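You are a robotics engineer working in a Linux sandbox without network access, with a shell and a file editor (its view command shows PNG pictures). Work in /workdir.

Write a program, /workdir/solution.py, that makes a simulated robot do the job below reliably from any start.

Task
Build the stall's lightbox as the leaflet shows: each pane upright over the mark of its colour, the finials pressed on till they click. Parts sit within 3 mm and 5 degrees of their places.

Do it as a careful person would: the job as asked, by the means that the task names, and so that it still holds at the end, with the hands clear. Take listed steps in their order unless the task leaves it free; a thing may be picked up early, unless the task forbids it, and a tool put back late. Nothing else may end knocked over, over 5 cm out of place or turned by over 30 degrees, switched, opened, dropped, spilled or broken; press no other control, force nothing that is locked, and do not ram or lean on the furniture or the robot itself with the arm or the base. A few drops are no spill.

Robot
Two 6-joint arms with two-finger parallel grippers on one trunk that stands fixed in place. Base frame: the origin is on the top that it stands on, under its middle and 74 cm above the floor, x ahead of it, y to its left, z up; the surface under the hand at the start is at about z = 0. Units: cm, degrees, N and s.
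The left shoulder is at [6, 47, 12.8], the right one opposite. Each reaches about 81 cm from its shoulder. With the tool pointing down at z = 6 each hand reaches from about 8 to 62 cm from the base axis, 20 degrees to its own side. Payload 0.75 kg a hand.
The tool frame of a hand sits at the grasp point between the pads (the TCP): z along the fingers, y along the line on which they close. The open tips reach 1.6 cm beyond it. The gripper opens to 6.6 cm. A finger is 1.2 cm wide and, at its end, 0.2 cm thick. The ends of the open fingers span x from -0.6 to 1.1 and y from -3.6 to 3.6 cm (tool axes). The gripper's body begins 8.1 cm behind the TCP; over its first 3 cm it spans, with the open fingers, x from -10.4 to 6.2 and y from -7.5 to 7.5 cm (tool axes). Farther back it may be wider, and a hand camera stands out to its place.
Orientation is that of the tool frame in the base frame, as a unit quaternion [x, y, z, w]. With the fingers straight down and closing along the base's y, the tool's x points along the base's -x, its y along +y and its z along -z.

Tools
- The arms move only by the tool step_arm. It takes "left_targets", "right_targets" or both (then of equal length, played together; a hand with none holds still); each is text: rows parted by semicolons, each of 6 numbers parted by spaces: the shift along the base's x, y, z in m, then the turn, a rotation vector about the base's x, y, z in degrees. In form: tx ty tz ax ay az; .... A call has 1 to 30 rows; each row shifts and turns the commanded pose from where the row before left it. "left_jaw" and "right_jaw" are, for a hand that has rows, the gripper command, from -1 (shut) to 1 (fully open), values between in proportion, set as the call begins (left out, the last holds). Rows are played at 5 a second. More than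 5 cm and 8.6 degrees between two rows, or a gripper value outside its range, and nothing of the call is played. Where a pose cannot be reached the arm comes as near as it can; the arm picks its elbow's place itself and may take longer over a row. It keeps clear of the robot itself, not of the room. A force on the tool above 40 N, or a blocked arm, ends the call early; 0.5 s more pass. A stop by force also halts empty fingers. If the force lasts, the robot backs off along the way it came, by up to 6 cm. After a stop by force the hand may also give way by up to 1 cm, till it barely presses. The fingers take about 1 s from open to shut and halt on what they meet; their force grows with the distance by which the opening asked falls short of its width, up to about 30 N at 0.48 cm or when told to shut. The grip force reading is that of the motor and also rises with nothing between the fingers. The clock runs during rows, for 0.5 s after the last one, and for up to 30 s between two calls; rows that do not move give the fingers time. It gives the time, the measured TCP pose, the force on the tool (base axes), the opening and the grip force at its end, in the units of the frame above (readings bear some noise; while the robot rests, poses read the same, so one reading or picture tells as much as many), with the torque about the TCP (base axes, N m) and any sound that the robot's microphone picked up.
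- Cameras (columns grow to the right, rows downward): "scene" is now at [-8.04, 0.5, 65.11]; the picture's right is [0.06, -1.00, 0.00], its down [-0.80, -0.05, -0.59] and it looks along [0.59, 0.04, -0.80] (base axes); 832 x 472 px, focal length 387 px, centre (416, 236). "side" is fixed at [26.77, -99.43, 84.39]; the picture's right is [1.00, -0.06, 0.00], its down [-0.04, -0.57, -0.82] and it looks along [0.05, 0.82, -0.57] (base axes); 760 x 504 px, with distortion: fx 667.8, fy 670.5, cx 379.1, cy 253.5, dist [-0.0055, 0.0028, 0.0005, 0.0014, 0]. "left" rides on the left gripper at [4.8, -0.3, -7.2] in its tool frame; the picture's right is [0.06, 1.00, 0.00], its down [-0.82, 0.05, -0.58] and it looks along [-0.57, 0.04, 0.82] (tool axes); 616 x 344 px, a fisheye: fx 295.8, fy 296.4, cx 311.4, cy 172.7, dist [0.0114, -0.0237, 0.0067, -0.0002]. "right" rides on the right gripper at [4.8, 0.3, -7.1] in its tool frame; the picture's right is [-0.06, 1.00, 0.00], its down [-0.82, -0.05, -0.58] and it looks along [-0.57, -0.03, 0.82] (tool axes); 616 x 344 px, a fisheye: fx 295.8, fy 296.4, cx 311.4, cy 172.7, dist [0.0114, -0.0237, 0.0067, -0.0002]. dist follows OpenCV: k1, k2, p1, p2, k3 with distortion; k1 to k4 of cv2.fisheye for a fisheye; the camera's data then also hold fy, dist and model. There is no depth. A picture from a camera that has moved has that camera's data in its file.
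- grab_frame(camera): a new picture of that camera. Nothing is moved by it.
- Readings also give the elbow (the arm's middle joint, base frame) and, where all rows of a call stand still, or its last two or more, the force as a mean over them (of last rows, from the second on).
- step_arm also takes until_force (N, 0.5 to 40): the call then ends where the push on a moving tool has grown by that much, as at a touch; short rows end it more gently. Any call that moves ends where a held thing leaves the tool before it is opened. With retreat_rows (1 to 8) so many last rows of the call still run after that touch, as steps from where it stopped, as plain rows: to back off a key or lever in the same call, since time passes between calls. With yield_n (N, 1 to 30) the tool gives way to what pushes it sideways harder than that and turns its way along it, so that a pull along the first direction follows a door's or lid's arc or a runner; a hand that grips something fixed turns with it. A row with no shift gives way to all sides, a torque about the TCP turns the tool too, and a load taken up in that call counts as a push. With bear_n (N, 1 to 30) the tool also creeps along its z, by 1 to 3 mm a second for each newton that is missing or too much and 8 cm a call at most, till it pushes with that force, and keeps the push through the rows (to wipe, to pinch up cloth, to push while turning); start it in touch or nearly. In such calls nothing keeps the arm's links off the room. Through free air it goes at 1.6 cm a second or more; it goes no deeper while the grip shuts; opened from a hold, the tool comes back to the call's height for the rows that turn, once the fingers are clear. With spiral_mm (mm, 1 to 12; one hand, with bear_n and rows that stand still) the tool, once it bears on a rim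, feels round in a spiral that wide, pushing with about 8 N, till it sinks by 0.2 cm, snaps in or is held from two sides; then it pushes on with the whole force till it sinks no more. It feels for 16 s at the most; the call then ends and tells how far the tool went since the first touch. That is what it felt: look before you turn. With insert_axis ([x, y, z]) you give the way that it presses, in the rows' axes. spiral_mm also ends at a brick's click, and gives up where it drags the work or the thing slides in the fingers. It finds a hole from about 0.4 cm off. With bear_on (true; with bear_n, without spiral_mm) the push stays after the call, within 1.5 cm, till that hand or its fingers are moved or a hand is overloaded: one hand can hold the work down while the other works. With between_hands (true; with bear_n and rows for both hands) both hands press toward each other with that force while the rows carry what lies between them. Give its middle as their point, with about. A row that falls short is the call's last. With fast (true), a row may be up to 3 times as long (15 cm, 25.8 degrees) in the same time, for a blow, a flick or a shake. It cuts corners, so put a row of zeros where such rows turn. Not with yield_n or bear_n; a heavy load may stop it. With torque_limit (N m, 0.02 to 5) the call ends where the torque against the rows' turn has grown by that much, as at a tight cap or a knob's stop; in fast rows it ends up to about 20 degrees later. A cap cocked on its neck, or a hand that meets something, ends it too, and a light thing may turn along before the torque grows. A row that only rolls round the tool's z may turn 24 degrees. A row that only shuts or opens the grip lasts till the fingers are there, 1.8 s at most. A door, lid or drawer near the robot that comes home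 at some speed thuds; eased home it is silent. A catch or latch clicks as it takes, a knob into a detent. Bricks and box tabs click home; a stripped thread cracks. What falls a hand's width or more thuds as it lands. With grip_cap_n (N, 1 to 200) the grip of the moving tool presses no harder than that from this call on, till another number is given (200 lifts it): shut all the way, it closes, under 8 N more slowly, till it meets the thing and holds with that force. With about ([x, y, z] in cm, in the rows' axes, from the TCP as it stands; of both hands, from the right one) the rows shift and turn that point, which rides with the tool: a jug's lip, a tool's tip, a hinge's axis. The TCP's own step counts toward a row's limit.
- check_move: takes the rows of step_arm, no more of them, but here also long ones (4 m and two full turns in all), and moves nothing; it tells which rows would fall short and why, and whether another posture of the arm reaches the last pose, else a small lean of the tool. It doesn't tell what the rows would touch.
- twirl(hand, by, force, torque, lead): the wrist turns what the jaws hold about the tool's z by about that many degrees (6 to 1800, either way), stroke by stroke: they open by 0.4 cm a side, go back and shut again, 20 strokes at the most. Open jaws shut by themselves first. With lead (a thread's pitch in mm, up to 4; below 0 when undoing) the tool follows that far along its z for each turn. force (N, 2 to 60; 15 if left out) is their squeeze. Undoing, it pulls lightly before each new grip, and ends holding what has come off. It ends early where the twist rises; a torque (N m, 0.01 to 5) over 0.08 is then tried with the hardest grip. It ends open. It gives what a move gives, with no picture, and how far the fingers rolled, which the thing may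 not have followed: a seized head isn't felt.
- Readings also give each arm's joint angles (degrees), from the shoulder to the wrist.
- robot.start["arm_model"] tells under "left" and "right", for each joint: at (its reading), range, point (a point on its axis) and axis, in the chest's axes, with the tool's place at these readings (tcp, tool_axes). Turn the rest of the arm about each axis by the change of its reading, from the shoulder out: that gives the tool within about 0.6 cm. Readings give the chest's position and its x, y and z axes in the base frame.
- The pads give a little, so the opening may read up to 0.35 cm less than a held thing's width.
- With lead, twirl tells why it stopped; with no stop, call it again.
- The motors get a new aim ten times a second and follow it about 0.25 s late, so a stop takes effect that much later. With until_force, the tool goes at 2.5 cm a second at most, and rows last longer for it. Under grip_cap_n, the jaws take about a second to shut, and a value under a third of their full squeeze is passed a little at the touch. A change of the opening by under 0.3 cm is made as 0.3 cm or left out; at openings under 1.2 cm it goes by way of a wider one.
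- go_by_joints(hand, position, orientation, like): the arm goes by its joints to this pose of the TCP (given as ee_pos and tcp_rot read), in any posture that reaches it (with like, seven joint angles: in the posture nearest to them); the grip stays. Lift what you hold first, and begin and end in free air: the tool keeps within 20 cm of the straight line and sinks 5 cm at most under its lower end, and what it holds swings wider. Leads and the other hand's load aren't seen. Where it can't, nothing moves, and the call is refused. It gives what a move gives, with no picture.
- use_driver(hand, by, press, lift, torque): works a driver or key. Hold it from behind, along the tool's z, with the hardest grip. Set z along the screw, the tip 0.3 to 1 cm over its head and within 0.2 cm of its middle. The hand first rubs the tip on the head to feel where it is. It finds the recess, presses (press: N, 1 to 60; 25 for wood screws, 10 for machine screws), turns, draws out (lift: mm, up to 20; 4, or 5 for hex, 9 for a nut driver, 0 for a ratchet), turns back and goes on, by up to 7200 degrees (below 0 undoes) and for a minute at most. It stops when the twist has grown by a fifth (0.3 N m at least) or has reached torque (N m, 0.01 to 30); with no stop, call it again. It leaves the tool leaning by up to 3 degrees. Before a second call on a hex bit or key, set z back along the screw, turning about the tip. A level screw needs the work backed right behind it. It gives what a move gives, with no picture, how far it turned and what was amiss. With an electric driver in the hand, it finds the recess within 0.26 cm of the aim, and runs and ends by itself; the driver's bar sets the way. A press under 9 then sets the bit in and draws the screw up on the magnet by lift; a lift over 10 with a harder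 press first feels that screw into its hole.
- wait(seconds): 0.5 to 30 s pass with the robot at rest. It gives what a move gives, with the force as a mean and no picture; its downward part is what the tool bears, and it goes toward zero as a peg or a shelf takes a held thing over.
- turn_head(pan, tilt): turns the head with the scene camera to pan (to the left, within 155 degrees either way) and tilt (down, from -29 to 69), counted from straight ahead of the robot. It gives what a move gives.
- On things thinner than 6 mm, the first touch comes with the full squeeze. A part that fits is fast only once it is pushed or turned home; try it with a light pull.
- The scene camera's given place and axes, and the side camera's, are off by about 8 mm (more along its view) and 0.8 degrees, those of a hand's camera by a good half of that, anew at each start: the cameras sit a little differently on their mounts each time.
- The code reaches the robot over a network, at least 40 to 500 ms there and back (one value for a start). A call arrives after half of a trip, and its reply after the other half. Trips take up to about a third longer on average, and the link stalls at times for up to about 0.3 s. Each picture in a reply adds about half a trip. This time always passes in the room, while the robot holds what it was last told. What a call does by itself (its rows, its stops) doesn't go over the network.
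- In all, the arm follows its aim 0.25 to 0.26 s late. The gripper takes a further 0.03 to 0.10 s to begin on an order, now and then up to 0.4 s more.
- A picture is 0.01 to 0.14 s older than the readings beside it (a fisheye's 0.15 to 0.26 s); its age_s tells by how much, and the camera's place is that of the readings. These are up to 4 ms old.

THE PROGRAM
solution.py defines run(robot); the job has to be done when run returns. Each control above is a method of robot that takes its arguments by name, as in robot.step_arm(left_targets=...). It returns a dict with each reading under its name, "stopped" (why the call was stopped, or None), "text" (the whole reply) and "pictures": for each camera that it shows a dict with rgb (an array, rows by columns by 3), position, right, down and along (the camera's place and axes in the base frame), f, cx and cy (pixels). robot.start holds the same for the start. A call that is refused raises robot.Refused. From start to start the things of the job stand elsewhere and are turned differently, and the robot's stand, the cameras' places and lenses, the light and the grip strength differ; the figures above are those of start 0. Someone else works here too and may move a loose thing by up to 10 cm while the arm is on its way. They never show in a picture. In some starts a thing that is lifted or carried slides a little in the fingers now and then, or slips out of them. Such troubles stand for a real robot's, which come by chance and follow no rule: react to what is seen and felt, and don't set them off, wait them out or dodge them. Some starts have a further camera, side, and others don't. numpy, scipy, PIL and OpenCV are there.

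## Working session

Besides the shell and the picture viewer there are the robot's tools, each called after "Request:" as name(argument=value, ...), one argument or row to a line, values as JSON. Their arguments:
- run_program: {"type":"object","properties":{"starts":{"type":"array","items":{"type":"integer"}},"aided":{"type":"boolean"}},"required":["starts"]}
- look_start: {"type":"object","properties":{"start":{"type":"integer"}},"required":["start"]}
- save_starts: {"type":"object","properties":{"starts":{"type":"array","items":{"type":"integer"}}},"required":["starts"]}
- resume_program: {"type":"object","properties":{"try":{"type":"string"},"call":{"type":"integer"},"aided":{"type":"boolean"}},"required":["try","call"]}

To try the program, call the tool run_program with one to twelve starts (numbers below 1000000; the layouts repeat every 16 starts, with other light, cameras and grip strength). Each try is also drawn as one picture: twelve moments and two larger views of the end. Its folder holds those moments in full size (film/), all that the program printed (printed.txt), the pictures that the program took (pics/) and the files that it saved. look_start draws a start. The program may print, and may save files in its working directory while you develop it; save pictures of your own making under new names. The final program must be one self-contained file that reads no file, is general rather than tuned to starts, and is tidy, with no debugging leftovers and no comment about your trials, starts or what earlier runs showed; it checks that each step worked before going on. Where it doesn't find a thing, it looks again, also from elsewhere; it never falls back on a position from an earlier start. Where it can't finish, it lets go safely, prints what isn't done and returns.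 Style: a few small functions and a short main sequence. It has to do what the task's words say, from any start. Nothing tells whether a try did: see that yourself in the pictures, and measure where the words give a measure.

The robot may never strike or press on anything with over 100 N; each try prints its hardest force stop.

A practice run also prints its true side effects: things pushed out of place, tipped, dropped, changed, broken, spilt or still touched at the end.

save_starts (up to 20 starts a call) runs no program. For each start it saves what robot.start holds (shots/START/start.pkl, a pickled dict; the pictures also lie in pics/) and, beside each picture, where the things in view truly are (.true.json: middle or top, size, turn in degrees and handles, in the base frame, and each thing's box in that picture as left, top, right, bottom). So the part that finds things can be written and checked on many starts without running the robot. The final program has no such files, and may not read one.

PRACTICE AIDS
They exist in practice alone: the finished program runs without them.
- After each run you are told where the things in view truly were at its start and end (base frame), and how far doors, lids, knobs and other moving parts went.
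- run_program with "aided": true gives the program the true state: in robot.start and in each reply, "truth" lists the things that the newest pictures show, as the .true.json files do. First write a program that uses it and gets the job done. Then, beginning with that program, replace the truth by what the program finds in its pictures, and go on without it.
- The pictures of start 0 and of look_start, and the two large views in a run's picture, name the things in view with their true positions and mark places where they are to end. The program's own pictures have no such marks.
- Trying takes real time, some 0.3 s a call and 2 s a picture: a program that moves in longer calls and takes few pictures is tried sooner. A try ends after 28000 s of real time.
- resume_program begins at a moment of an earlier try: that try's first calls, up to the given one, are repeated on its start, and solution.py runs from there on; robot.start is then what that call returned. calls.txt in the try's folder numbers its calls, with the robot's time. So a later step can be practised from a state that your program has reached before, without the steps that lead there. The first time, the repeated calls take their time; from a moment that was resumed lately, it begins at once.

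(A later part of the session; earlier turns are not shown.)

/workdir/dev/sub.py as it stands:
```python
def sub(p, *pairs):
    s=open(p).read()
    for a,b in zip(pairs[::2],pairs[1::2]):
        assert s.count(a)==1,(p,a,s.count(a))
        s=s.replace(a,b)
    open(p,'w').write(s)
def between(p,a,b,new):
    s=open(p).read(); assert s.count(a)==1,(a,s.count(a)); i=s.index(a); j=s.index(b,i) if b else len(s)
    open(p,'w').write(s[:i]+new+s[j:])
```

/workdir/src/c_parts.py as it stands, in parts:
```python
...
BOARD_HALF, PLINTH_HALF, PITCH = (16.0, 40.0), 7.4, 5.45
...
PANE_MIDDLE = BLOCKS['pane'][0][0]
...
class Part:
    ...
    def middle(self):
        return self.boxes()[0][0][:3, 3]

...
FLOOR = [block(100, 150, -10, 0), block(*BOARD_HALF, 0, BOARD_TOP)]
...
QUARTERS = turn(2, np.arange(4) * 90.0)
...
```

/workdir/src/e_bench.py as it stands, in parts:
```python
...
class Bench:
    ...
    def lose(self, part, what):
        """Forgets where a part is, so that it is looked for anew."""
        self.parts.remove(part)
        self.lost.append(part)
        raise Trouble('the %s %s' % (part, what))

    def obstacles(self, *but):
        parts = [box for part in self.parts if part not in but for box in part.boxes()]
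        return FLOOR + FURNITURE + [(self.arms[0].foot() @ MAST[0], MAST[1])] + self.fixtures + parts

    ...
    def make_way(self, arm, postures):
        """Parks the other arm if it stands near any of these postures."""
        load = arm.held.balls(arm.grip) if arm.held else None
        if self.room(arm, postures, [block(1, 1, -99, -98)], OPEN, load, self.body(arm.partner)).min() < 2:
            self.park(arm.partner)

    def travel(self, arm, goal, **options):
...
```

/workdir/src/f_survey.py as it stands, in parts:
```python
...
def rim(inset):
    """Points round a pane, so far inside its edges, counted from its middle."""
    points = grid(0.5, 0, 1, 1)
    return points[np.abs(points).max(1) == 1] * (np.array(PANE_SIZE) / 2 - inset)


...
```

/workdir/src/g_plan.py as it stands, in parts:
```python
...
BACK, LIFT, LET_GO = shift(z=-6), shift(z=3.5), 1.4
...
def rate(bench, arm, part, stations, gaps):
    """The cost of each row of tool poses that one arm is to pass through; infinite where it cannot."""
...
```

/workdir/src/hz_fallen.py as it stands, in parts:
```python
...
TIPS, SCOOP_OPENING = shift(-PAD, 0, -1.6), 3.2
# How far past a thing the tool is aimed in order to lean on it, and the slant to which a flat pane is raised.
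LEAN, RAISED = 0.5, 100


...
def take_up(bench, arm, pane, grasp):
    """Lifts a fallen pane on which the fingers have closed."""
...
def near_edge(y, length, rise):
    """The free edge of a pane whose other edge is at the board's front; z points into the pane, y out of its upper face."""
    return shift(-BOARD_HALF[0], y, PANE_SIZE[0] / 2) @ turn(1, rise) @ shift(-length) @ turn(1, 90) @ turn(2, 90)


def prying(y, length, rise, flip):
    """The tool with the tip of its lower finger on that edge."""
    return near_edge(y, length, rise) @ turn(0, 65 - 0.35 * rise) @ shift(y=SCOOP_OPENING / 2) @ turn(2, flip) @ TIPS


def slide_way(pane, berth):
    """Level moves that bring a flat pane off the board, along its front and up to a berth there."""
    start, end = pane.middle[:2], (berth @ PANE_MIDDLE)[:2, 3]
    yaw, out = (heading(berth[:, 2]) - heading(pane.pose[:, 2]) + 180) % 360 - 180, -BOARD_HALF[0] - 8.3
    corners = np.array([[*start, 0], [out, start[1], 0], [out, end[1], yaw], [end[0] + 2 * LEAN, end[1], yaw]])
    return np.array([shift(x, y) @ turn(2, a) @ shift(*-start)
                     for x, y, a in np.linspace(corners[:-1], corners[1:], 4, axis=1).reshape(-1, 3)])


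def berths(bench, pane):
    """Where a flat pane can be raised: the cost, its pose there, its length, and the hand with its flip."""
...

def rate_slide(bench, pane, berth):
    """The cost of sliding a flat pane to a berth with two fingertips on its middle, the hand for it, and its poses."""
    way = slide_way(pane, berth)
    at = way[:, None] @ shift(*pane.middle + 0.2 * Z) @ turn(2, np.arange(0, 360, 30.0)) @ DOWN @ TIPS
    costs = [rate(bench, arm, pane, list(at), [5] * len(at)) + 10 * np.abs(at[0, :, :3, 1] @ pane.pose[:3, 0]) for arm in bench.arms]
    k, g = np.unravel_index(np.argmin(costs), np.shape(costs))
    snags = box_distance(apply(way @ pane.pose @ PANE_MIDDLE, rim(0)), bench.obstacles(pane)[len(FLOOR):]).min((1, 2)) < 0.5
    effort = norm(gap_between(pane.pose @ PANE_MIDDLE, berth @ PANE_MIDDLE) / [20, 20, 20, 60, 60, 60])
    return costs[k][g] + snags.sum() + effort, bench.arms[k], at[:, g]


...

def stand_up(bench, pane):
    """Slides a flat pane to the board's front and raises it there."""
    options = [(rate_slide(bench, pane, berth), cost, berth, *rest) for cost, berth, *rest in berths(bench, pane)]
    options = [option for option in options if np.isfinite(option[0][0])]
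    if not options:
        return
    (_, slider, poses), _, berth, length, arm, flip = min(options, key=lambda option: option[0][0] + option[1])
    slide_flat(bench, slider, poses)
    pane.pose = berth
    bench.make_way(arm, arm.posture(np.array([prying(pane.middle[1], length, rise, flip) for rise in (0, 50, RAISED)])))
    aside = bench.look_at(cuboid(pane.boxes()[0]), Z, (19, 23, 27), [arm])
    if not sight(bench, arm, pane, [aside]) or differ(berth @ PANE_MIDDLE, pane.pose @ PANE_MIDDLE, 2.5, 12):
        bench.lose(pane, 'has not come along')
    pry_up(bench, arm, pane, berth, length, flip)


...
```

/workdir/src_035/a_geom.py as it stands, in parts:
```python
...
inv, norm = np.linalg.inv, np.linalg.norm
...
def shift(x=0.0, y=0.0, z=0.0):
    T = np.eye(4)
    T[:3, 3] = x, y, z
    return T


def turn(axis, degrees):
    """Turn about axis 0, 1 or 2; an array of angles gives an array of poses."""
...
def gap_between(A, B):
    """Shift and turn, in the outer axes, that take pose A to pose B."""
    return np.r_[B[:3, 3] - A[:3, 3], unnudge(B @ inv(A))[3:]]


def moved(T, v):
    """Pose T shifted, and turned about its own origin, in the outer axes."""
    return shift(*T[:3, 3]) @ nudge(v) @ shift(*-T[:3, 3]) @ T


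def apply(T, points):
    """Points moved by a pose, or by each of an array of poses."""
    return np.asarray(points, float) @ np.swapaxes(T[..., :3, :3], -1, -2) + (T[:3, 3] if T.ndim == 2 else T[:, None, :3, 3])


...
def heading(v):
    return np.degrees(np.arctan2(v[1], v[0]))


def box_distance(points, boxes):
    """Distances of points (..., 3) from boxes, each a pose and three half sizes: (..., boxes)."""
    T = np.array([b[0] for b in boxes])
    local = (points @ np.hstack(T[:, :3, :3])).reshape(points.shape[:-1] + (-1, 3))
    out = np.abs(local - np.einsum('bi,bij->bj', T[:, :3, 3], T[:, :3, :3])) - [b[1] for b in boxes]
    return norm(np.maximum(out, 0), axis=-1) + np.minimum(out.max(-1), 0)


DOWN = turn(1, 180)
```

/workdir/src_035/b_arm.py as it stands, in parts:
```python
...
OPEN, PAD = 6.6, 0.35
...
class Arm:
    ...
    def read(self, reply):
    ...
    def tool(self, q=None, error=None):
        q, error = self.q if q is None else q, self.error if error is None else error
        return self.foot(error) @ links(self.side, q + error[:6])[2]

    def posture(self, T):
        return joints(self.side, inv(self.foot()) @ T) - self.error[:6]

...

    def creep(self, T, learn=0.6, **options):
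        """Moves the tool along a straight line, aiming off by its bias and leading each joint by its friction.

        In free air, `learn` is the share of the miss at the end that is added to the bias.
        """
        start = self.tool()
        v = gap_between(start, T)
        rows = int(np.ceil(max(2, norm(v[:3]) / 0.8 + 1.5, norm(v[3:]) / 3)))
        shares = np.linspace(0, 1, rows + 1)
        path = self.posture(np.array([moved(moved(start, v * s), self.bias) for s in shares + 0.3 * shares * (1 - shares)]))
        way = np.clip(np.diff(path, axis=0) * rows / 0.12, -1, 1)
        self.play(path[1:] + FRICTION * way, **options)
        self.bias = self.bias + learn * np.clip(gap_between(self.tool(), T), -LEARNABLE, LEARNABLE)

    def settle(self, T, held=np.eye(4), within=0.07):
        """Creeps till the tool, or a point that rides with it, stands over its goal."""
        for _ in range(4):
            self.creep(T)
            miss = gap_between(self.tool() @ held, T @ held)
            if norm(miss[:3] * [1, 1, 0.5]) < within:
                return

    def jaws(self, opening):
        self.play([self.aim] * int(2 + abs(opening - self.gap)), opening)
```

```bash
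cd /workdir; ls runs | tail -12; for s in 0 3; do echo == $s; cut -c1-200 runs/040_start$s/printed.txt | head -120; done
```

```text
038_start21
038_start3
039_start0
039_start25
039_start28
039_start3
039_start4
039_start5
040_start0
040_start3
040_start4
040_start5
== 0
 [1] #26 close_on orange pane true [ -1.8 -32.5   7.1] yaw -90 tilt 2 | est-true [ 0.15  0.17 -0.03] yaw -0.1 tilt 0.7 fit 0.96/199 moved [-0.1  -0.01 -0.01  0.11  0.67 -0.48]
   close_on #31 right gap 0.30 tip [0.   0.7  7.29] skew 0
DROP orange pane from [-25.87 -20.32   7.26] -> [-26.4 -20.7   0.2] yaw -62 tilt 90 [0.0, 0.4]
   find #41 orange pane 1.22 [-26.15 -20.54   0.01] [0. 0. 1.]
   find_foot #45 [-26.1  -20.71  -0.02] up [0.88 0.48 0.  ] | [-26.4 -20.7   0.2] yaw -62 tilt 90 [0.0, 0.4]
   scoop #45 False
      slide_flat 0 0.00 miss [ 0.04  0.12 -0.48] F [-1.4 -6.3 21.2] 
      slide_flat 0 0.00 miss [ 0.29 -0.2  -0.53] F [-5.3 -5.9 19.2] 
      slide_flat 0 0.00 miss [ 0.43 -0.28 -0.53] F [-6.8 -3.8 17.9] 
      slide_flat 0 0.00 miss [ 0.44 -0.38 -0.49] F [-5.8 -3.4 15.6] 
      slide_flat 0 0.00 miss [-0.01 -0.76 -0.53] F [-0.1  5.6 13.4] 
      slide_flat 0 0.00 miss [-0.16 -0.29 -0.53] F [1.1 4.7 7.3] 
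      slide_flat 0 0.00 miss [-0.25 -0.5  -0.48] F [ 2.3  2.7 13.4] 
      slide_flat 0 0.00 miss [ 0.63 -0.46 -0.49] F [-5.1  0.  17. ] 
      slide_flat 0 0.00 miss [ 0.5  -0.56 -0.51] F [-6.3 -2.  17.5] 
      slide_flat 0 0.00 miss [ 1.19 -0.53 -0.53] F [-10.9  -2.   17.9] 
      slide_flat 0 0.00 miss [-0.15  0.05 -0.15] F [ 0.1 -0.2 -2.1] 
   slide_flat #60 right to [-21.6  -22.01   1.78] | [-23.8 -21.3   0.2] yaw -65 tilt 90 [0.0, 0.4]
 [2] #64 stand_up orange pane true [-23.8 -21.3   0.2] yaw -65 tilt 90 | est-true [ 0.38 -0.1  -0.15] yaw -52.0 tilt 90.2 fit 0.29/69 moved [-0.59 -2.11 -0.11  0.85  0.33 22.7 ]
Setback: the orange pane has not come along.
       [-23.8 -21.3   0.2] yaw -65 tilt 90 [0.0, 0.4]
   find #69 orange pane 1.14 [-23.56 -21.32   0.21] [-0. -0.  1.]
   find_foot #73 [-23.53 -21.3    0.13] up [0.91 0.41 0.  ] | [-23.8 -21.3   0.2] yaw -65 tilt 90 [0.0, 0.4]
   scoop #73 False
      slide_flat 0 0.00 miss [ 0.08  0.13 -0.37] F [-0.9 -2.8 15.7] 
      slide_flat 0 0.00 miss [-0.16  0.07 -0.49] F [-0.2 -4.7 17.8] 
      slide_flat 0 0.00 miss [-0.38  0.03 -0.53] F [ 2.9 -5.2 16.2] 
      slide_flat 0 0.00 miss [-0.57 -0.04 -0.46] F [ 3.4 -2.2 19.3] 
      slide_flat 0 0.00 miss [-0.48 -0.36 -0.52] F [ 3.7  0.  15.7] 
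      slide_flat 0 0.00 miss [-0.49 -0.53 -0.53] F [ 4.7  2.2 12.3] 
      slide_flat 0 0.00 miss [-0.36 -0.54 -0.5 ] F [ 4.3  1.9 12.1] 
      slide_flat 0 0.00 miss [ 0.64 -0.51 -0.52] F [-5.2  1.8 17.1] 
      slide_flat 0 0.00 miss [ 0.42 -0.33 -0.51] F [-5.1 -0.5 11.6] 
      slide_flat 0 0.00 miss [ 1.38 -0.36 -0.5 ] F [-13.2  -3.1  16.2] 
      slide_flat 0 0.00 miss [-0.02 -0.08 -0.28] F [-0.5 -0.7 -1.6] 
   slide_flat #88 right to [-21.6  -22.03   1.93] | [-23.6 -21.7   0.2] yaw -68 tilt 90 [0.0, 0.4]
 [3] #92 stand_up orange pane true [-23.6 -21.7   0.2] yaw -68 tilt 90 | est-true [ 0.81 -0.12  0.09] yaw -76.8 tilt 90.0 fit 0.08/18 moved [-0.35 -0.63  0.12  0.24 -0.04  8.07]
Setback: the orange pane has not come along.
       [-23.6 -21.7   0.2] yaw -68 tilt 90 [0.0, 0.4]
   find #97 orange pane 1.23 [-23.27 -21.72  -0.22] [-0.  0. -1.]
   find_foot #101 [-23.29 -21.73  -0.15] up [0.93 0.37 0.  ] | [-23.6 -21.7   0.2] yaw -68 tilt 90 [0.0, 0.4]
   scoop #101 False
      slide_flat 0 0.00 miss [ 0.02  0.13 -0.59] F [-3.1 -8.8 29.8] 
      slide_flat 0 0.00 miss [-0.3   0.1  -0.52] F [ 0.5 -5.6 25.8] 
      slide_flat 0 0.00 miss [-0.62  0.03 -0.5 ] F [ 3.8 -4.2 20.9] 
      slide_flat 0 0.00 miss [-0.79 -0.07 -0.51] F [ 5.6 -3.6 21.1] 
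      slide_flat 0 0.00 miss [-0.69 -0.22 -0.54] F [ 5.5 -0.6 14.8] 
      slide_flat 0 0.00 miss [-0.64 -0.31 -0.5 ] F [ 5.8  0.8 15.7] 
      slide_flat 0 0.00 miss [-0.57 -0.36 -0.49] F [ 5.   0.9 13.2] 
      slide_flat 0 0.00 miss [ 0.45 -0.34 -0.51] F [-3.9 -1.2 20.1] 
      slide_flat 0 0.00 miss [ 0.52 -0.57 -0.53] F [-6.4 -2.2 20.1] 
      slide_flat 0 0.00 miss [ 1.18 -0.57 -0.49] F [-10.7  -1.5  17.5] 
      slide_flat 0 0.00 miss [-0.09  0.03 -0.08] F [ 0.6 -0.4 -1.6] 
   slide_flat #116 right to [-21.6  -22.05   1.65] | [-23.5 -21.2   0.2] yaw -71 tilt 90 [0.0, 0.4]
 [4] #120 stand_up orange pane true [-23.5 -21.2   0.2] yaw -71 tilt 90 | est-true [ 0.24 -0.09 -0.46] yaw 117.7 tilt 90.1 fit 0.61/138 moved [-0.53 -1.22 -0.32  0.26  0.01 17.46]
Setback: the orange pane has not come along.
       [-23.5 -21.2   0.2] yaw -71 tilt 90 [0.0, 0.4]
   find #125 orange pane 1.21 [-23.22 -21.11  -0.04] [-0.   -0.02  1.  ]
   find_foot #130 [-23.18 -21.15  -0.04] up [0.95 0.32 0.  ] | [-23.5 -21.2   0.2] yaw -71 tilt 90 [0.0, 0.4]
   scoop #130 False
      slide_flat 0 0.00 miss [ 0.01  0.06 -0.56] F [ 0.5 -7.  23.5] 
      slide_flat 0 0.00 miss [-0.29 -0.   -0.48] F [ 2.8 -5.  19.9] 
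      slide_flat 0 0.00 miss [-0.62 -0.05 -0.5 ] F [ 4.6 -2.2 18.3] 
      slide_flat 0 0.00 miss [-0.69 -0.19 -0.52] F [ 4.4 -0.4 15.9] 
      slide_flat 0 0.00 miss [-0.56 -0.27 -0.49] F [ 5.2 -0.4 14. ] 
      slide_flat 0 0.00 miss [-0.48 -0.34 -0.5 ] F [ 3.9 -1.6 14.7] 
      slide_flat 0 0.00 miss [-0.38 -0.39 -0.51] F [ 4.8 -1.1 13.7] 
      slide_flat 0 0.00 miss [ 0.47 -0.38 -0.5 ] F [-4.8 -4.4 15.5] 
      slide_flat 0 0.00 miss [ 0.91 -0.46 -0.52] F [-8.6 -4.5 18.2] 
      slide_flat 0 0.00 miss [ 1.87 -0.47 -0.52] F [-17.5  -8.4  22.2] 
      slide_flat 0 0.00 miss [-0.12  0.04 -0.13] F [ 0.6 -1.  -1.5] 
   slide_flat #144 right to [-21.14 -21.67   1.76] | [-23.4 -20.7   0.2] yaw -73 tilt 90 [0.0, 0.4]
 [5] #148 stand_up orange pane true [-23.4 -20.7   0.2] yaw -73 tilt 90 | est-true [-0.   -0.09 -1.04] yaw 46.0 tilt 91.6 fit 0.47/134 moved [-0.78 -0.88 -0.82 -1.23  1.46 16.77]
Setback: the orange pane has not come along.
       [-23.4 -20.7   0.2] yaw -73 tilt 90 [0.0, 0.4]
   find #153 orange pane 1.22 [-23.   -20.58  -0.14] [-0.    0.01 -1.  ]
   find_foot #157 [-23.1  -20.57  -0.03] up [0.95 0.3  0.  ] | [-23.4 -20.7   0.2] yaw -73 tilt 90 [0.0, 0.4]
   scoop #157 False
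      slide_flat 0 0.00 miss [ 0.07  0.1  -0.55] F [-1.9 -4.8 21.6] 
      slide_flat 0 0.00 miss [-0.32  0.09 -0.48] F [ 1.3 -5.5 20.9] 
      slide_flat 0 0.00 miss [-0.67  0.02 -0.47] F [ 3.3 -2.8 18.8] 
      slide_flat 0 0.00 miss [-0.71 -0.17 -0.52] F [ 6.6 -0.5 18.5] 
      slide_flat 0 0.00 miss [-0.29 -0.38 -0.5 ] F [2.8 2.3 8. ] 
      slide_flat 0 0.00 miss [-0.15 -0.64 -0.53] F [ 1.5  3.  10.8] 
      slide_flat 0 0.00 miss [-0.14 -0.44 -0.49] F [0.  3.9 8.2] 
      slide_flat 0 0.00 miss [ 0.62 -0.45 -0.5 ] F [-6.8 -1.2 18.5] 
      slide_flat 0 0.00 miss [ 0.55 -0.6  -0.52] F [-6.2 -2.6 16.6] 
      slide_flat 0 0.00 miss [ 1.4  -0.6  -0.51] F [-13.6  -3.9  19.5] 
      slide_flat 0 0.00 miss [-0.07  0.09 -0.11] F [-1.2  0.4 -0.5] 
   slide_flat #171 right to [-21.15 -21.67   1.77] | [-23.  -21.3   0.2] yaw -79 tilt 90 [0.0, 0.4]
 [6] #175 stand_up orange pane true [-23.  -21.3   0.2] yaw -79 tilt 90 | est-true [ 0.23 -0.07 -0.36] yaw 99.6 tilt 90.0 fit 0.88/259 moved [ 0.07 -0.33 -0.35  1.36 -0.21  3.89]
      pry_up 0 0.00 miss [-0.05  0.05 -0.18] F [-1.8 -1.3  4.6] [-23.  -21.3   0.2] yaw -79 tilt 90 [0.0, 0.4]
      pry_up 0 13.30 miss [ 0.04 -0.2  -0.24] F [-0.1  1.7 -0.5] [-23.  -21.3   0.2] yaw -79 tilt 90 [0.0, 0.4]
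      pry_up 0 12.60 miss [ 0.19 -0.17 -0.21] F [-2.9  1.7  0.4] [-23.  -21.3   0.2] yaw -80 tilt 90 [0.0, 0.4]
      pry_up 0 11.70 miss [ 0.9  -0.36 -0.21] F [-7.1  0.7 11.7] [-23.  -21.1   0.2] yaw -81 tilt 90 [0.0, 0.4]
      pry_up 3 12.61 miss [-0.06 -0.11 -0.15] F [ 0.1  0.3 -2. ] 
      pry_up 7 12.07 miss [ 0.03 -0.09 -0.17] F [-0.7 -0.3 -1.7] 
      pry_up 14 11.63 miss [-0.01 -0.04 -0.08] F [ 0.3  0.4 -2. ] [-23.  -21.1   0.2] yaw -81 tilt 90 [0.0, 0.4]
      pry_up 22 11.15 miss [ 0.06 -0.08 -0.11] F [-0.6 -0.7 -1.4] 
Setback: the orange pane has slipped off the fingertip.
       [-23.  -21.1   0.2] yaw -81 tilt 90 [0.0, 0.4]
FAILED
== 3
 [1] #28 close_on yellow pane true [ -1.8 -19.    7.1] yaw -90 tilt 2 | est-true [ 0.09 -0.11 -0.07] yaw -0.1 tilt 0.6 fit 0.76/132 moved [-0.07  0.04 -0.03  0.04  0.57 -0.1 ]
   close_on #34 left gap 0.30 tip [-0.   -1.07  7.6 ] skew -0
DROP yellow pane from [-24.72 -23.76   6.63] -> [-23.1 -22.2   3.2] yaw -75 tilt 90 [0.0, 6.4]
   find #44 yellow pane 0.96 [-22.96 -21.55   1.55] [ 0.   -0.13  0.99]
   find_foot #49 [-22.96 -22.01   0.16] up [0.98 0.19 0.  ] | [-23.1 -22.1   0.2] yaw -79 tilt 90 [0.0, 0.4]
   scoop #49 False
      slide_flat 0 0.00 miss [-0.03 -0.03 -0.49] F [-2.1 -4.8 18.8] 
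      slide_flat 0 0.00 miss [-0.46 -0.04 -0.5 ] F [ 3.3 -3.5 19.3] 
      slide_flat 0 0.00 miss [-0.84 -0.05 -0.53] F [ 4.9 -5.  22.9] 
      slide_flat 0 0.00 miss [-0.96 -0.23 -0.52] F [ 5.2 -1.6 15.3] 
      slide_flat 0 0.00 miss [-0.9  -0.19 -0.48] F [ 4.9 -2.8 15.8] 
      slide_flat 0 0.00 miss [-0.84 -0.09 -0.5 ] F [ 4.9 -3.7 20.7] 
      slide_flat 0 0.00 miss [-0.78 -0.05 -0.5 ] F [ 4.4 -4.8 19.1] 
      slide_flat 0 0.00 miss [ 0.19 -0.11 -0.48] F [-3.9 -6.3 15.5] 
      slide_flat 0 0.00 miss [ 0.52 -0.32 -0.51] F [-6.9 -7.  18.1] 
      slide_flat 0 0.00 miss [ 1.25 -0.57 -0.52] F [-12.9  -5.5  20.3] 
      slide_flat 0 0.00 miss [-0.22 -0.05 -0.1 ] F [-0.4  0.4 -2.4] 
   slide_flat #64 right to [-21.18 -21.66   1.96] | [-22.8 -20.9   0.2] yaw -84 tilt 90 [0.0, 0.4]
 [2] #68 stand_up yellow pane true [-22.8 -20.9   0.2] yaw -84 tilt 90 | est-true [ 0.16  0.04 -0.12] yaw -62.2 tilt 90.3 fit 0.97/278 moved [-0.05 -0.11  0.12 -1.09  0.28  1.45]
      pry_up 0 0.00 miss [-0.02 -0.02 -0.39] F [-3.2 -2.8 15.5] [-22.8 -20.9   0.2] yaw -84 tilt 90 [0.0, 0.4]
      pry_up 0 13.30 miss [ 0.05 -0.15 -0.18] F [-1.   1.6 -0.6] [-22.8 -20.9   0.2] yaw -84 tilt 90 [0.0, 0.4]
      pry_up 0 12.60 miss [0.18 0.05 0.13] F [-1.7  0.7  4.9] [-22.6 -20.7   0.2] yaw -86 tilt 90 [0.0, 0.4]
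      pry_up 0 11.70 miss [ 0.37  0.01 -0.18] F [-2.5  0.9  1. ] [-22.2 -20.2   0.2] yaw -90 tilt 90 [0.0, 0.4]
      pry_up 3 12.08 miss [ 0.08  0.09 -0.06] F [-0.3  0.2 -1.5] 
      pry_up 7 11.67 miss [0.16 0.13 0.02] F [-0.8 -0.1 -1.7] 
      pry_up 14 11.33 miss [0.08 0.13 0.19] F [-0.5 -0.2 -2.4] [-22.2 -20.2   0.2] yaw -90 tilt 90 [0.0, 0.4]
Setback: the yellow pane has slipped off the fingertip.
       [-22.2 -20.2   0.2] yaw -90 tilt 90 [0.0, 0.4]
   find #95 yellow pane 1.34 [-22.02 -20.06   0.03] [-0. -0.  1.]
   find_foot #100 [-22.06 -20.11   0.06] up [ 1.  0. -0.] | [-22.2 -20.2   0.2] yaw -90 tilt 90 [0.0, 0.4]
   scoop #100 False
      slide_flat 0 0.00 miss [-0.08 -0.01 -0.62] F [-0.4 -5.6 29.9] 
      slide_flat 0 0.00 miss [-0.8   0.04 -0.52] F [ 5.1 -4.2 19.9] 
      slide_flat 0 0.00 miss [-0.97 -0.17 -0.51] F [ 6.1  0.1 16.5] 
      slide_flat 0 0.00 miss [-0.85 -0.32 -0.5 ] F [ 5.4  0.9 14.9] 
      slide_flat 0 0.00 miss [-0.22 -0.35 -0.52] F [2.1 2.6 3.7] 
      slide_flat 0 0.00 miss [-0.08 -0.38 -0.5 ] F [0.9 2.7 4.3] 
      slide_flat 0 0.00 miss [-0.07 -0.37 -0.49] F [1.  1.8 3.9] 
      slide_flat 0 0.00 miss [ 0.26 -0.17 -0.46] F [-4.8 -1.8  8.5] 
      slide_flat 0 0.00 miss [ 0.54 -0.36 -0.48] F [-5.8 -3.1 15.1] 
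      slide_flat 0 0.00 miss [ 0.89 -0.46 -0.49] F [-9.4 -4.7 20.7] 
      slide_flat 0 0.00 miss [-0.25  0.14 -0.19] F [ 0.2 -0.8 -2.4] 
   slide_flat #114 right to [-20.95 -22.18   1.86] | [-22.3 -21.1   0.2] yaw -89 tilt 90 [0.0, 0.4]
 [3] #118 stand_up yellow pane true [-22.3 -21.1   0.2] yaw -89 tilt 90 | est-true [ 0.05 -0.   -0.17] yaw 147.4 tilt 89.1 fit 1.00/229 moved [-0.04 -0.03 -0.03 -0.96 -0.65  0.65]
      pry_up 0 0.00 miss [-0.01 -0.09 -0.39] F [-2.3 -4.8 12.9] [-22.3 -21.1   0.2] yaw -89 tilt 90 [0.0, 0.4]
      pry_up 0 13.30 miss [ 0.02 -0.09 -0.04] F [ 0.2  0.6 -0.2] [-22.3 -21.1   0.2] yaw -89 tilt 90 [0.0, 0.4]
      pry_up 0 12.60 miss [-0.02 -0.08  0.05] F [-0.3  0.5  0.3] [-22.3 -21.1   0.2] yaw -89 tilt 90 [0.0, 0.4]
      pry_up 0 11.70 miss [ 0.41 -0.19 -0.19] F [-3.3  1.5  1.3] [-22.2 -21.    0.2] yaw -90 tilt 90 [0.0, 0.4]
      pry_up 3 12.11 miss [ 0.07  0.05 -0.05] F [-0.9  0.  -2.3] 
      pry_up 7 11.70 miss [ 0.11 -0.02 -0.04] F [-0.9 -1.1 -0.7] 
      pry_up 14 11.30 miss [ 0.04  0.1  -0.  ] F [ 1.2 -0.1 -1.1] [-22.2 -21.    0.2] yaw -90 tilt 90 [0.0, 0.4]
Setback: the yellow pane has slipped off the fingertip.
       [-22.2 -21.    0.2] yaw -90 tilt 90 [0.0, 0.4]
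   find #142 yellow pane 1.33 [-22.08 -20.94   0.06] [ 0.01  0.   -1.  ]
   find_foot #147 [-22.1  -20.98   0.08] up [ 1.  0. -0.] | [-22.2 -21.    0.2] yaw -90 tilt 90 [0.0, 0.4]
   scoop #147 False
      slide_flat 0 0.00 miss [-0.06  0.17 -0.61] F [-2.1 -5.7 24.6] 
      slide_flat 0 0.00 miss [-0.8   0.18 -0.5 ] F [ 5.  -3.1 18.5] 
      slide_flat 0 0.00 miss [-0.96 -0.08 -0.51] F [ 5.  -1.4 17.6] 
      slide_flat 0 0.00 miss [-0.99 -0.16 -0.55] F [ 5.3 -0.1 16.6] 
      slide_flat 0 0.00 miss [-0.84 -0.45 -0.49] F [ 4.1  2.8 12.7] 
      slide_flat 0 0.00 miss [-0.49 -0.42 -0.51] F [3.7 4.  8.3] 
      slide_flat 0 0.00 miss [-0.4  -0.69 -0.51] F [ 2.4  4.1 11.8] 
      slide_flat 0 0.00 miss [ 0.52 -0.53 -0.47] F [-4.6  2.9 16.4] 
      slide_flat 0 0.00 miss [ 0.48 -0.38 -0.47] F [-5.3 -0.9 14. ] 
      slide_flat 0 0.00 miss [ 0.81 -0.3  -0.5 ] F [-9.6 -4.  17.2] 
      slide_flat 0 0.00 miss [-0.38  0.14  0.03] F [ 0.9  0.  -1.7] 
   slide_flat #161 right to [-20.9  -22.     1.88] | [-22.3 -21.5   0.2] yaw -90 tilt 90 [0.0, 0.4]
 [4] #165 stand_up yellow pane true [-22.3 -21.5   0.2] yaw -90 tilt 90 | est-true [ 0.26 -0.04 -0.04] yaw 32.2 tilt 89.7 fit 1.00/230 moved [ 0.12  0.05  0.19 -0.33 -0.28 -0.08]
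      pry_up 0 0.00 miss [ 0.07  0.04 -0.39] F [-3.7 -2.9 11.5] [-22.3 -21.5   0.2] yaw -90 tilt 90 [0.0, 0.4]
      pry_up 0 13.30 miss [ 0.1  -0.03 -0.17] F [-1.1  1.7 -1.6] [-22.3 -21.5   0.2] yaw -90 tilt 90 [0.0, 0.4]
      pry_up 0 12.60 miss [0.26 0.1  0.13] F [-5.6 -1.2  9.1] [-22.3 -21.5   0.2] yaw -90 tilt 90 [0.0, 0.4]
      pry_up 0 11.70 miss [ 0.62 -0.05  0.07] F [-5.4  1.7 -1.1] [-22.2 -21.5   0.2] yaw -90 tilt 90 [0.0, 0.4]
      pry_up 3 12.33 miss [0.   0.04 0.1 ] F [ 0.4 -0.9 -1.5] 
      pry_up 7 11.82 miss [-0.15  0.06  0.15] F [-0.1 -0.5 -0.5] 
      pry_up 14 11.16 miss [ 0.03 -0.06  0.17] F [-0.2 -0.6 -2.5] [-22.2 -21.5   0.2] yaw -90 tilt 90 [0.0, 0.4]
Setback: the yellow pane has slipped off the fingertip.
       [-22.2 -21.5   0.2] yaw -90 tilt 90 [0.0, 0.4]
   find #191 yellow pane 1.24 [-22.03 -21.44   0.15] [-0.01  0.   -1.  ]
   find_foot #195 [-22.05 -21.44   0.11] up [ 1.  0. -0.] | [-22.2 -21.5   0.2] yaw -90 tilt 90 [0.0, 0.4]
   scoop #195 False
      slide_flat 0 0.00 miss [ 0.01 -0.07 -0.6 ] F [-1.5 -4.1 27.4] 
      slide_flat 0 0.00 miss [-0.74 -0.05 -0.51] F [ 4.9 -3.1 18.9] 
      slide_flat 0 0.00 miss [-1.06 -0.23 -0.49] F [ 7.1 -1.8 18.8] 
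      slide_flat 0 0.00 miss [-0.85 -0.42 -0.51] F [ 6.1 -0.3 14.9] 
      slide_flat 0 0.00 miss [-0.8 -0.6 -0.5] F [ 5.1  2.5 14.3] 
      slide_flat 0 0.00 miss [-0.48 -0.63 -0.54] F [3.3 4.1 8.8] 
      slide_flat 0 0.00 miss [-0.43 -0.77 -0.49] F [ 3.5  3.3 15.4] 
      slide_flat 0 0.00 miss [ 0.61 -0.75 -0.5 ] F [-5.4  3.4 17.1] 
      slide_flat 0 0.00 miss [ 0.38 -0.6  -0.48] F [-5.  -0.1 14. ] 
      slide_flat 0 0.00 miss [ 0.85 -0.62 -0.46] F [-8.6 -0.8 15.5] 
      slide_flat 0 0.00 miss [-0.36 -0.04 -0.05] F [ 0.  -0.3 -1.9] 
   slide_flat #211 right to [-20.9  -22.     1.91] | [-22.3 -21.5   0.2] yaw -90 tilt 90 [0.0, 0.4]
 [5] #215 stand_up yellow pane true [-22.3 -21.5   0.2] yaw -90 tilt 90 | est-true [ 0.1   0.   -0.16] yaw 35.1 tilt 89.1 fit 0.87/201 moved [ 0.06 -0.07 -0.18  0.33 -1.33  0.43]
      pry_up 0 0.00 miss [-0.04  0.07 -0.39] F [-3.  -4.1 16.9] [-22.3 -21.5   0.2] yaw -90 tilt 90 [0.0, 0.4]
      pry_up 0 13.30 miss [ 0.02 -0.12 -0.06] F [-1.4  1.  -0.3] [-22.3 -21.5   0.2] yaw -90 tilt 90 [0.0, 0.4]
      pry_up 0 12.60 miss [ 0.07  0.02 -0.03] F [-1.   2.2 -0.4] [-22.3 -21.5   0.2] yaw -90 tilt 90 [0.0, 0.4]
      pry_up 0 11.70 miss [ 0.62 -0.05  0.08] F [-5.   1.3 -0.4] [-22.2 -21.4   0.2] yaw -90 tilt 90 [0.0, 0.4]
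      pry_up 3 12.33 miss [ 0.09  0.04 -0.09] F [-0.5 -0.4 -1.8] 
      pry_up 7 11.93 miss [ 0.06 -0.04  0.08] F [ 0.2 -0.5 -1.2] 
      pry_up 14 11.49 miss [0.06 0.06 0.04] F [-0.7 -0.3 -1.1] [-22.2 -21.4   0.2] yaw -90 tilt 90 [0.0, 0.4]
      pry_up 22 11.04 miss [0.06 0.09 0.06] F [ 0.3  0.3 -2. ] 
Setback: the yellow pane has slipped off the fingertip.
       [-22.2 -21.4   0.2] yaw -90 tilt 90 [0.0, 0.4]
   find #242 yellow pane 1.33 [-22.09 -21.37   0.11] [-0. -0.  1.]
   find_foot #247 [-22.08 -21.37   0.1 ] up [ 1. -0. -0.] | [-22.2 -21.4   0.2] yaw -90 tilt 90 [0.0, 0.4]
   scoop #247 False
      slide_flat 0 0.00 miss [-0.06 -0.01 -0.6 ] F [-0.6 -6.7 30. ] 
      slide_flat 0 0.00 miss [-0.75  0.04 -0.52] F [ 6.2 -5.2 23.6] 
      slide_flat 0 0.00 miss [-0.77 -0.25 -0.47] F [ 5.  -0.7 17.2] 
      slide_flat 0 0.00 miss [-1.14 -0.33 -0.52] F [ 6.6 -1.5 20.1] 
      slide_flat 0 0.00 miss [-0.97 -0.57 -0.52] F [ 5.2  0.6 14.5] 
      slide_flat 0 0.00 miss [-0.48 -0.47 -0.48] F [3.8 3.2 6.6] 
      slide_flat 0 0.00 miss [-0.46 -0.67 -0.49] F [ 1.9  1.8 16.7] 
      slide_flat 0 0.00 miss [ 0.5  -0.68 -0.49] F [-3.2  2.9 15. ] 
      slide_flat 0 0.00 miss [ 0.47 -0.66 -0.5 ] F [-6.8  1.  16. ] 
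      slide_flat 0 0.00 miss [ 0.81 -0.58 -0.48] F [-8.5 -1.5 15.8] 
      slide_flat 0 0.00 miss [-0.18  0.13  0.08] F [ 1.1 -1.3 -1.4] 
   slide_flat #261 right to [-21.43 -21.7    1.9 ] | [-22.2 -21.5   0.2] yaw -90 tilt 90 [0.0, 0.4]
 [6] #265 stand_up yellow pane true [-22.2 -21.5   0.2] yaw -90 tilt 90 | est-true [ 0.14 -0.   -0.07] yaw -173.0 tilt 89.5 fit 0.89/203 moved [ 0.08  0.    0.12 -0.14 -0.35  0.06]
```

```bash
cd /workdir; cat > /tmp/ed.py <<'EOF'
exec(open('/workdir/dev/sub.py').read())
sub('src/b_arm.py', '''    def creep(self, T, learn=0.6, **options):
        """Moves the tool along a straight line, aiming off by its bias and leading each joint by its friction.

        In free air, `learn` is the share of the miss at the end that is added to the bias.
        """
        start = self.tool()
''', '''    def creep(self, T, learn=0.6, lean=0 * Z, **options):
        """Moves the tool along a straight line, aiming off by its bias and leading each joint by its friction.

        In free air, `learn` is the share of the miss at the end that is added to the bias.
        In touch with a thing, `lean` is how far past it the tool is aimed all the way.
        """
        start, off = self.tool(), self.bias + np.r_[lean, 0, 0, 0]
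''', 'moved(moved(start, v * s), self.bias)', 'moved(moved(start, v * s), off)')
p='src/hz_fallen.py'
sub(p, '''# How far past a thing the tool is aimed in order to lean on it, and the slant to which a flat pane is raised.
LEAN, RAISED = 0.5, 100
''', '''# The force with which the fingertips lean on a flat pane, and the slant to which it is raised.
FIRM, RAISED = 12, 100
''', 'end[0] + 2 * LEAN', 'end[0] + 0.8')
between(p, 'def rate_slide(', 'def stand_up(', '''def rate_slide(bench, pane, berth, length):
    """The cost of sliding a flat pane to a berth with both fingertips near its free edge, the hand for it, and its poses."""
    way = slide_way(pane, berth)
    spot = shift(*pane.middle + 0.2 * Z) @ turn(2, -heading(way[-1, :, 0])) @ shift(2 - length / 2)
    at = way[:, None] @ spot @ (turn(1, np.arange(-20, 21, 20.0))[:, None] @ QUARTERS[::2]).reshape(-1, 4, 4) @ DOWN @ TIPS
    costs = [rate(bench, arm, pane, list(shift(z=0.2) @ at), [OPEN] * len(at)) + 20 * (1 + at[0, :, 2, 2]) for arm in bench.arms]
    k, g = np.unravel_index(np.argmin(costs), np.shape(costs))
    snags = box_distance(apply(way @ pane.pose @ PANE_MIDDLE, rim(0)), bench.obstacles(pane)[len(FLOOR):]).min((1, 2)) < 0.5
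    x, y, _, _, _, yaw = np.abs(gap_between(pane.pose @ PANE_MIDDLE, berth @ PANE_MIDDLE))
    return costs[k][g] + snags.sum() + (x + y) / 20 + yaw / 60 + max(yaw / 4 - y, 0) / 4, bench.arms[k], at[:, g]


def lean_on(arm, T, way, depth):
    """Moves the tool while it is aimed so far past a thing that it touches; returns how far would make the push firm."""
    arm.creep(T, learn=0, lean=depth * way)
    return np.clip(depth + (FIRM + arm.force @ way) / 40, 0.2, 1.3)


def slide_flat(bench, arm, poses):
    """Leans on a flat pane with both fingertips and takes it along through these poses."""
    bench.make_way(arm, arm.posture(poses))
    bench.travel(arm, arm.posture(poses[0] @ BACK), opening=OPEN)
    arm.at_work, depth = True, 0.5
    arm.settle(shift(z=0.8) @ poses[0], within=0.15)
    arm.creep(shift(z=-0.4) @ poses[0], learn=0)
    for start, end in zip(poses, poses[1:]):
        v = gap_between(start, end)
        for share in np.linspace(0, 1, int(np.ceil(norm(v / [1.5, 2.5, 1, 1, 1, 12]) - 0.01)) + 1)[1:]:
            depth = lean_on(arm, shift(z=arm.tool()[2, 3] - start[2, 3]) @ moved(start, share * v), -Z, depth)
    arm.creep(arm.tool() @ BACK, learn=0)
    arm.at_work = False


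def pry_up(bench, arm, pane, berth, length, flip):
    """Pushes a flat pane against the board with one fingertip and swings it up, till it tips onto the other finger."""
    y, tip = pane.middle[1], apply(inv(TIPS) @ turn(2, flip), -SCOOP_OPENING / 2 * Y)
    free = -BOARD_HALF[0] - pane.middle[0] + length / 2
    start = prying(y, free + 1.4, 0, flip)
    bench.travel(arm, arm.posture(start @ BACK), opening=SCOOP_OPENING)
    arm.at_work, depth = True, 0.9
    arm.settle(shift(z=0.7) @ start, within=0.15)
    arm.creep(shift(z=-0.5) @ start, learn=0)
    table = shift(z=arm.tool()[2, 3] - start[2, 3] + 0.1)
    arm.settle(table @ start)
    for radius in np.linspace(free + 0.7, length - 0.5, 4):
        arm.creep(table @ prying(y, radius, 0, flip), learn=0.6 * (radius > length + 0.5))
    for rise in (0, 3, 7, *np.linspace(13, RAISED, 13)):
        radius = norm(apply(inv(table @ near_edge(y, 0, 0)) @ arm.tool(), tip)[1:])
        if radius < length - 1.5:
            bench.lose(pane, 'has slipped off the fingertip')
        depth = lean_on(arm, table @ prying(y, radius, rise, flip), near_edge(y, 0, rise)[:3, 2], depth)
    edge, grasp = table @ near_edge(y, radius, RAISED), shift(z=2.3) @ turn(2, flip) @ TIPS
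    for aside in (0, -1.3):
        arm.creep(shift(*aside * edge[:3, 1]) @ table @ prying(y, radius + 0.5, RAISED, flip), learn=0)
    arm.creep(edge @ grasp, learn=0)
    arm.jaws(0)
    take_up(bench, arm, pane, inv(shift(y=y - (berth @ PANE_MIDDLE)[1, 3]) @ berth) @ near_edge(y, length, 0) @ grasp)


''')
sub(p,'''    options = [(rate_slide(bench, pane, berth), cost, berth, *rest) for cost, berth, *rest in berths(bench, pane)]''',
'''    options = [(rate_slide(bench, pane, berth, length), cost, berth, length, *rest) for cost, berth, length, *rest in berths(bench, pane)]''')
EOF
python3 /tmp/ed.py; cat dev/sub.py; sed -n '/def pry_up/,$p' src/hz_fallen.py | tail -32; cat /tmp/t5.py; grep -o '"centre": \[[^]]*\]' shots/1/pics/*scene.true.json | head -3; ls shots | head -30
```

```text
def sub(p, *pairs):
    s=open(p).read()
    for a,b in zip(pairs[::2],pairs[1::2]):
        assert s.count(a)==1,(p,a,s.count(a))
        s=s.replace(a,b)
    open(p,'w').write(s)
def between(p,a,b,new):
    s=open(p).read(); assert s.count(a)==1,(a,s.count(a)); i=s.index(a); j=s.index(b,i) if b else len(s)
    open(p,'w').write(s[:i]+new+s[j:])
        if radius < length - 1.5:
            bench.lose(pane, 'has slipped off the fingertip')
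        depth = lean_on(arm, table @ prying(y, radius, rise, flip), near_edge(y, 0, rise)[:3, 2], depth)
    edge, grasp = table @ near_edge(y, radius, RAISED), shift(z=2.3) @ turn(2, flip) @ TIPS
    for aside in (0, -1.3):
        arm.creep(shift(*aside * edge[:3, 1]) @ table @ prying(y, radius + 0.5, RAISED, flip), learn=0)
    arm.creep(edge @ grasp, learn=0)
    arm.jaws(0)
    take_up(bench, arm, pane, inv(shift(y=y - (berth @ PANE_MIDDLE)[1, 3]) @ berth) @ near_edge(y, length, 0) @ grasp)


def stand_up(bench, pane):
    """Slides a flat pane to the board's front and raises it there."""
    options = [(rate_slide(bench, pane, berth, length), cost, berth, length, *rest) for cost, berth, length, *rest in berths(bench, pane)]
    options = [option for option in options if np.isfinite(option[0][0])]
    if not options:
        return
    (_, slider, poses), _, berth, length, arm, flip = min(options, key=lambda option: option[0][0] + option[1])
    slide_flat(bench, slider, poses)
    pane.pose = berth
    bench.make_way(arm, arm.posture(np.array([prying(pane.middle[1], length, rise, flip) for rise in (0, 50, RAISED)])))
    aside = bench.look_at(cuboid(pane.boxes()[0]), Z, (19, 23, 27), [arm])
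    if not sight(bench, arm, pane, [aside]) or differ(berth @ PANE_MIDDLE, pane.pose @ PANE_MIDDLE, 2.5, 12):
        bench.lose(pane, 'has not come along')
    pry_up(bench, arm, pane, berth, length, flip)


def rescue(bench, places):
    """Gets a pane for one of these places into a hand, if one has fallen and can be got at."""
    for pane in next_parts(bench, places):
        if pane.fallen and not any(arm.held for arm in bench.arms) and not scoop(bench, pane) and abs(pane.pose[2, 0]) > 0.9:
            stand_up(bench, pane)
__name__='x'
exec(open('/tmp/t3.py').read())
marks=['yellow','pink','green','orange']; rnd=np.random.default_rng(1)
t0=time.time(); skewed,square,cost=scoops(); print(time.time()-t0)
for st in (0,2,4):
    b=built(st); places=[p for step in leaflet(marks) for p in step if p.kind=='pane']
    for it in range(10):
        part=rnd.choice([p for p in b.parts if p.kind=='pane']); P=part.pose
        part.pose=shift(rnd.uniform(-14,6),rnd.uniform(-25,-14),3)@turn(2,rnd.uniform(0,360))@turn(1,rnd.uniform(10,20))@turn(2,rnd.uniform(0,360))@turn(1,90)@inv(PANE_MIDDLE)
        t0=time.time(); costs=[cost+rate_picks(b,arm,part,[part.pose],skewed,SCOOP_OPENING)[0] for arm in b.arms]
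        k,g=np.unravel_index(np.argmin(costs),np.shape(costs)); arm=b.arms[k]; t1=time.time()
        s='%d %s n=%d cost %.1f %s tip %s'%(st,part,np.isfinite(costs).sum(),costs[k][g],arm.name,apply(square[g],[PAD,0,1.6]))
        if np.isfinite(costs[k][g]):
            arm.held,arm.grip,arm.gap=part,inv(square[g]),0.4; arm.q=arm.aim=arm.posture(shift(z=10)@part.pose@skewed[g]); part.pose=arm.tool()@arm.grip
            try: p=choose(b,places); s+=' -> %s %s %s cost %.1f'%(p.arm.name,'giver' if p.giver else '','place' if p.place else 'lend',p.cost)
            except Trouble as t: s+=' '+str(t)
            arm.held=None; arm.gap=OPEN; arm.q=arm.aim=b.rest_posture(arm)
        print(s,'t %.1f %.1f'%(t1-t0,time.time()-t1)); part.pose=P
    for it in range(6):
        part=rnd.choice([p for p in b.parts if p.kind=='pane']); P=part.pose; x=rnd.choice([-12,-24,-26])
        part.pose=shift(x,rnd.uniform(-25,20),0.2+0.8*(x>-16))@turn(2,rnd.uniform(0,360))@turn(1,rnd.choice([90,-90]))@inv(PANE_MIDDLE); t0=time.time()
        options=[(rate_slide(b,part,berth),c,berth,*rest) for c,berth,*rest in berths(b,part)]
        o=min(options,key=lambda o:o[0][0]+o[1]); print('  flat',part.middle,len(options),'%.1f %.1f'%(o[0][0],o[1]),o[0][1].name,(o[2]@PANE_MIDDLE)[:3,3],o[3],o[4].name,'t %.1f'%(time.time()-t0)); part.pose=P
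"centre": [46.5, -30.5, 7.1]
"centre": [35.0, -30.5, 7.1]
"centre": [35.0, -17.0, 7.1]
0
1
10
11
12
13
14
15
2
3
4
5
6
7
8
9
```

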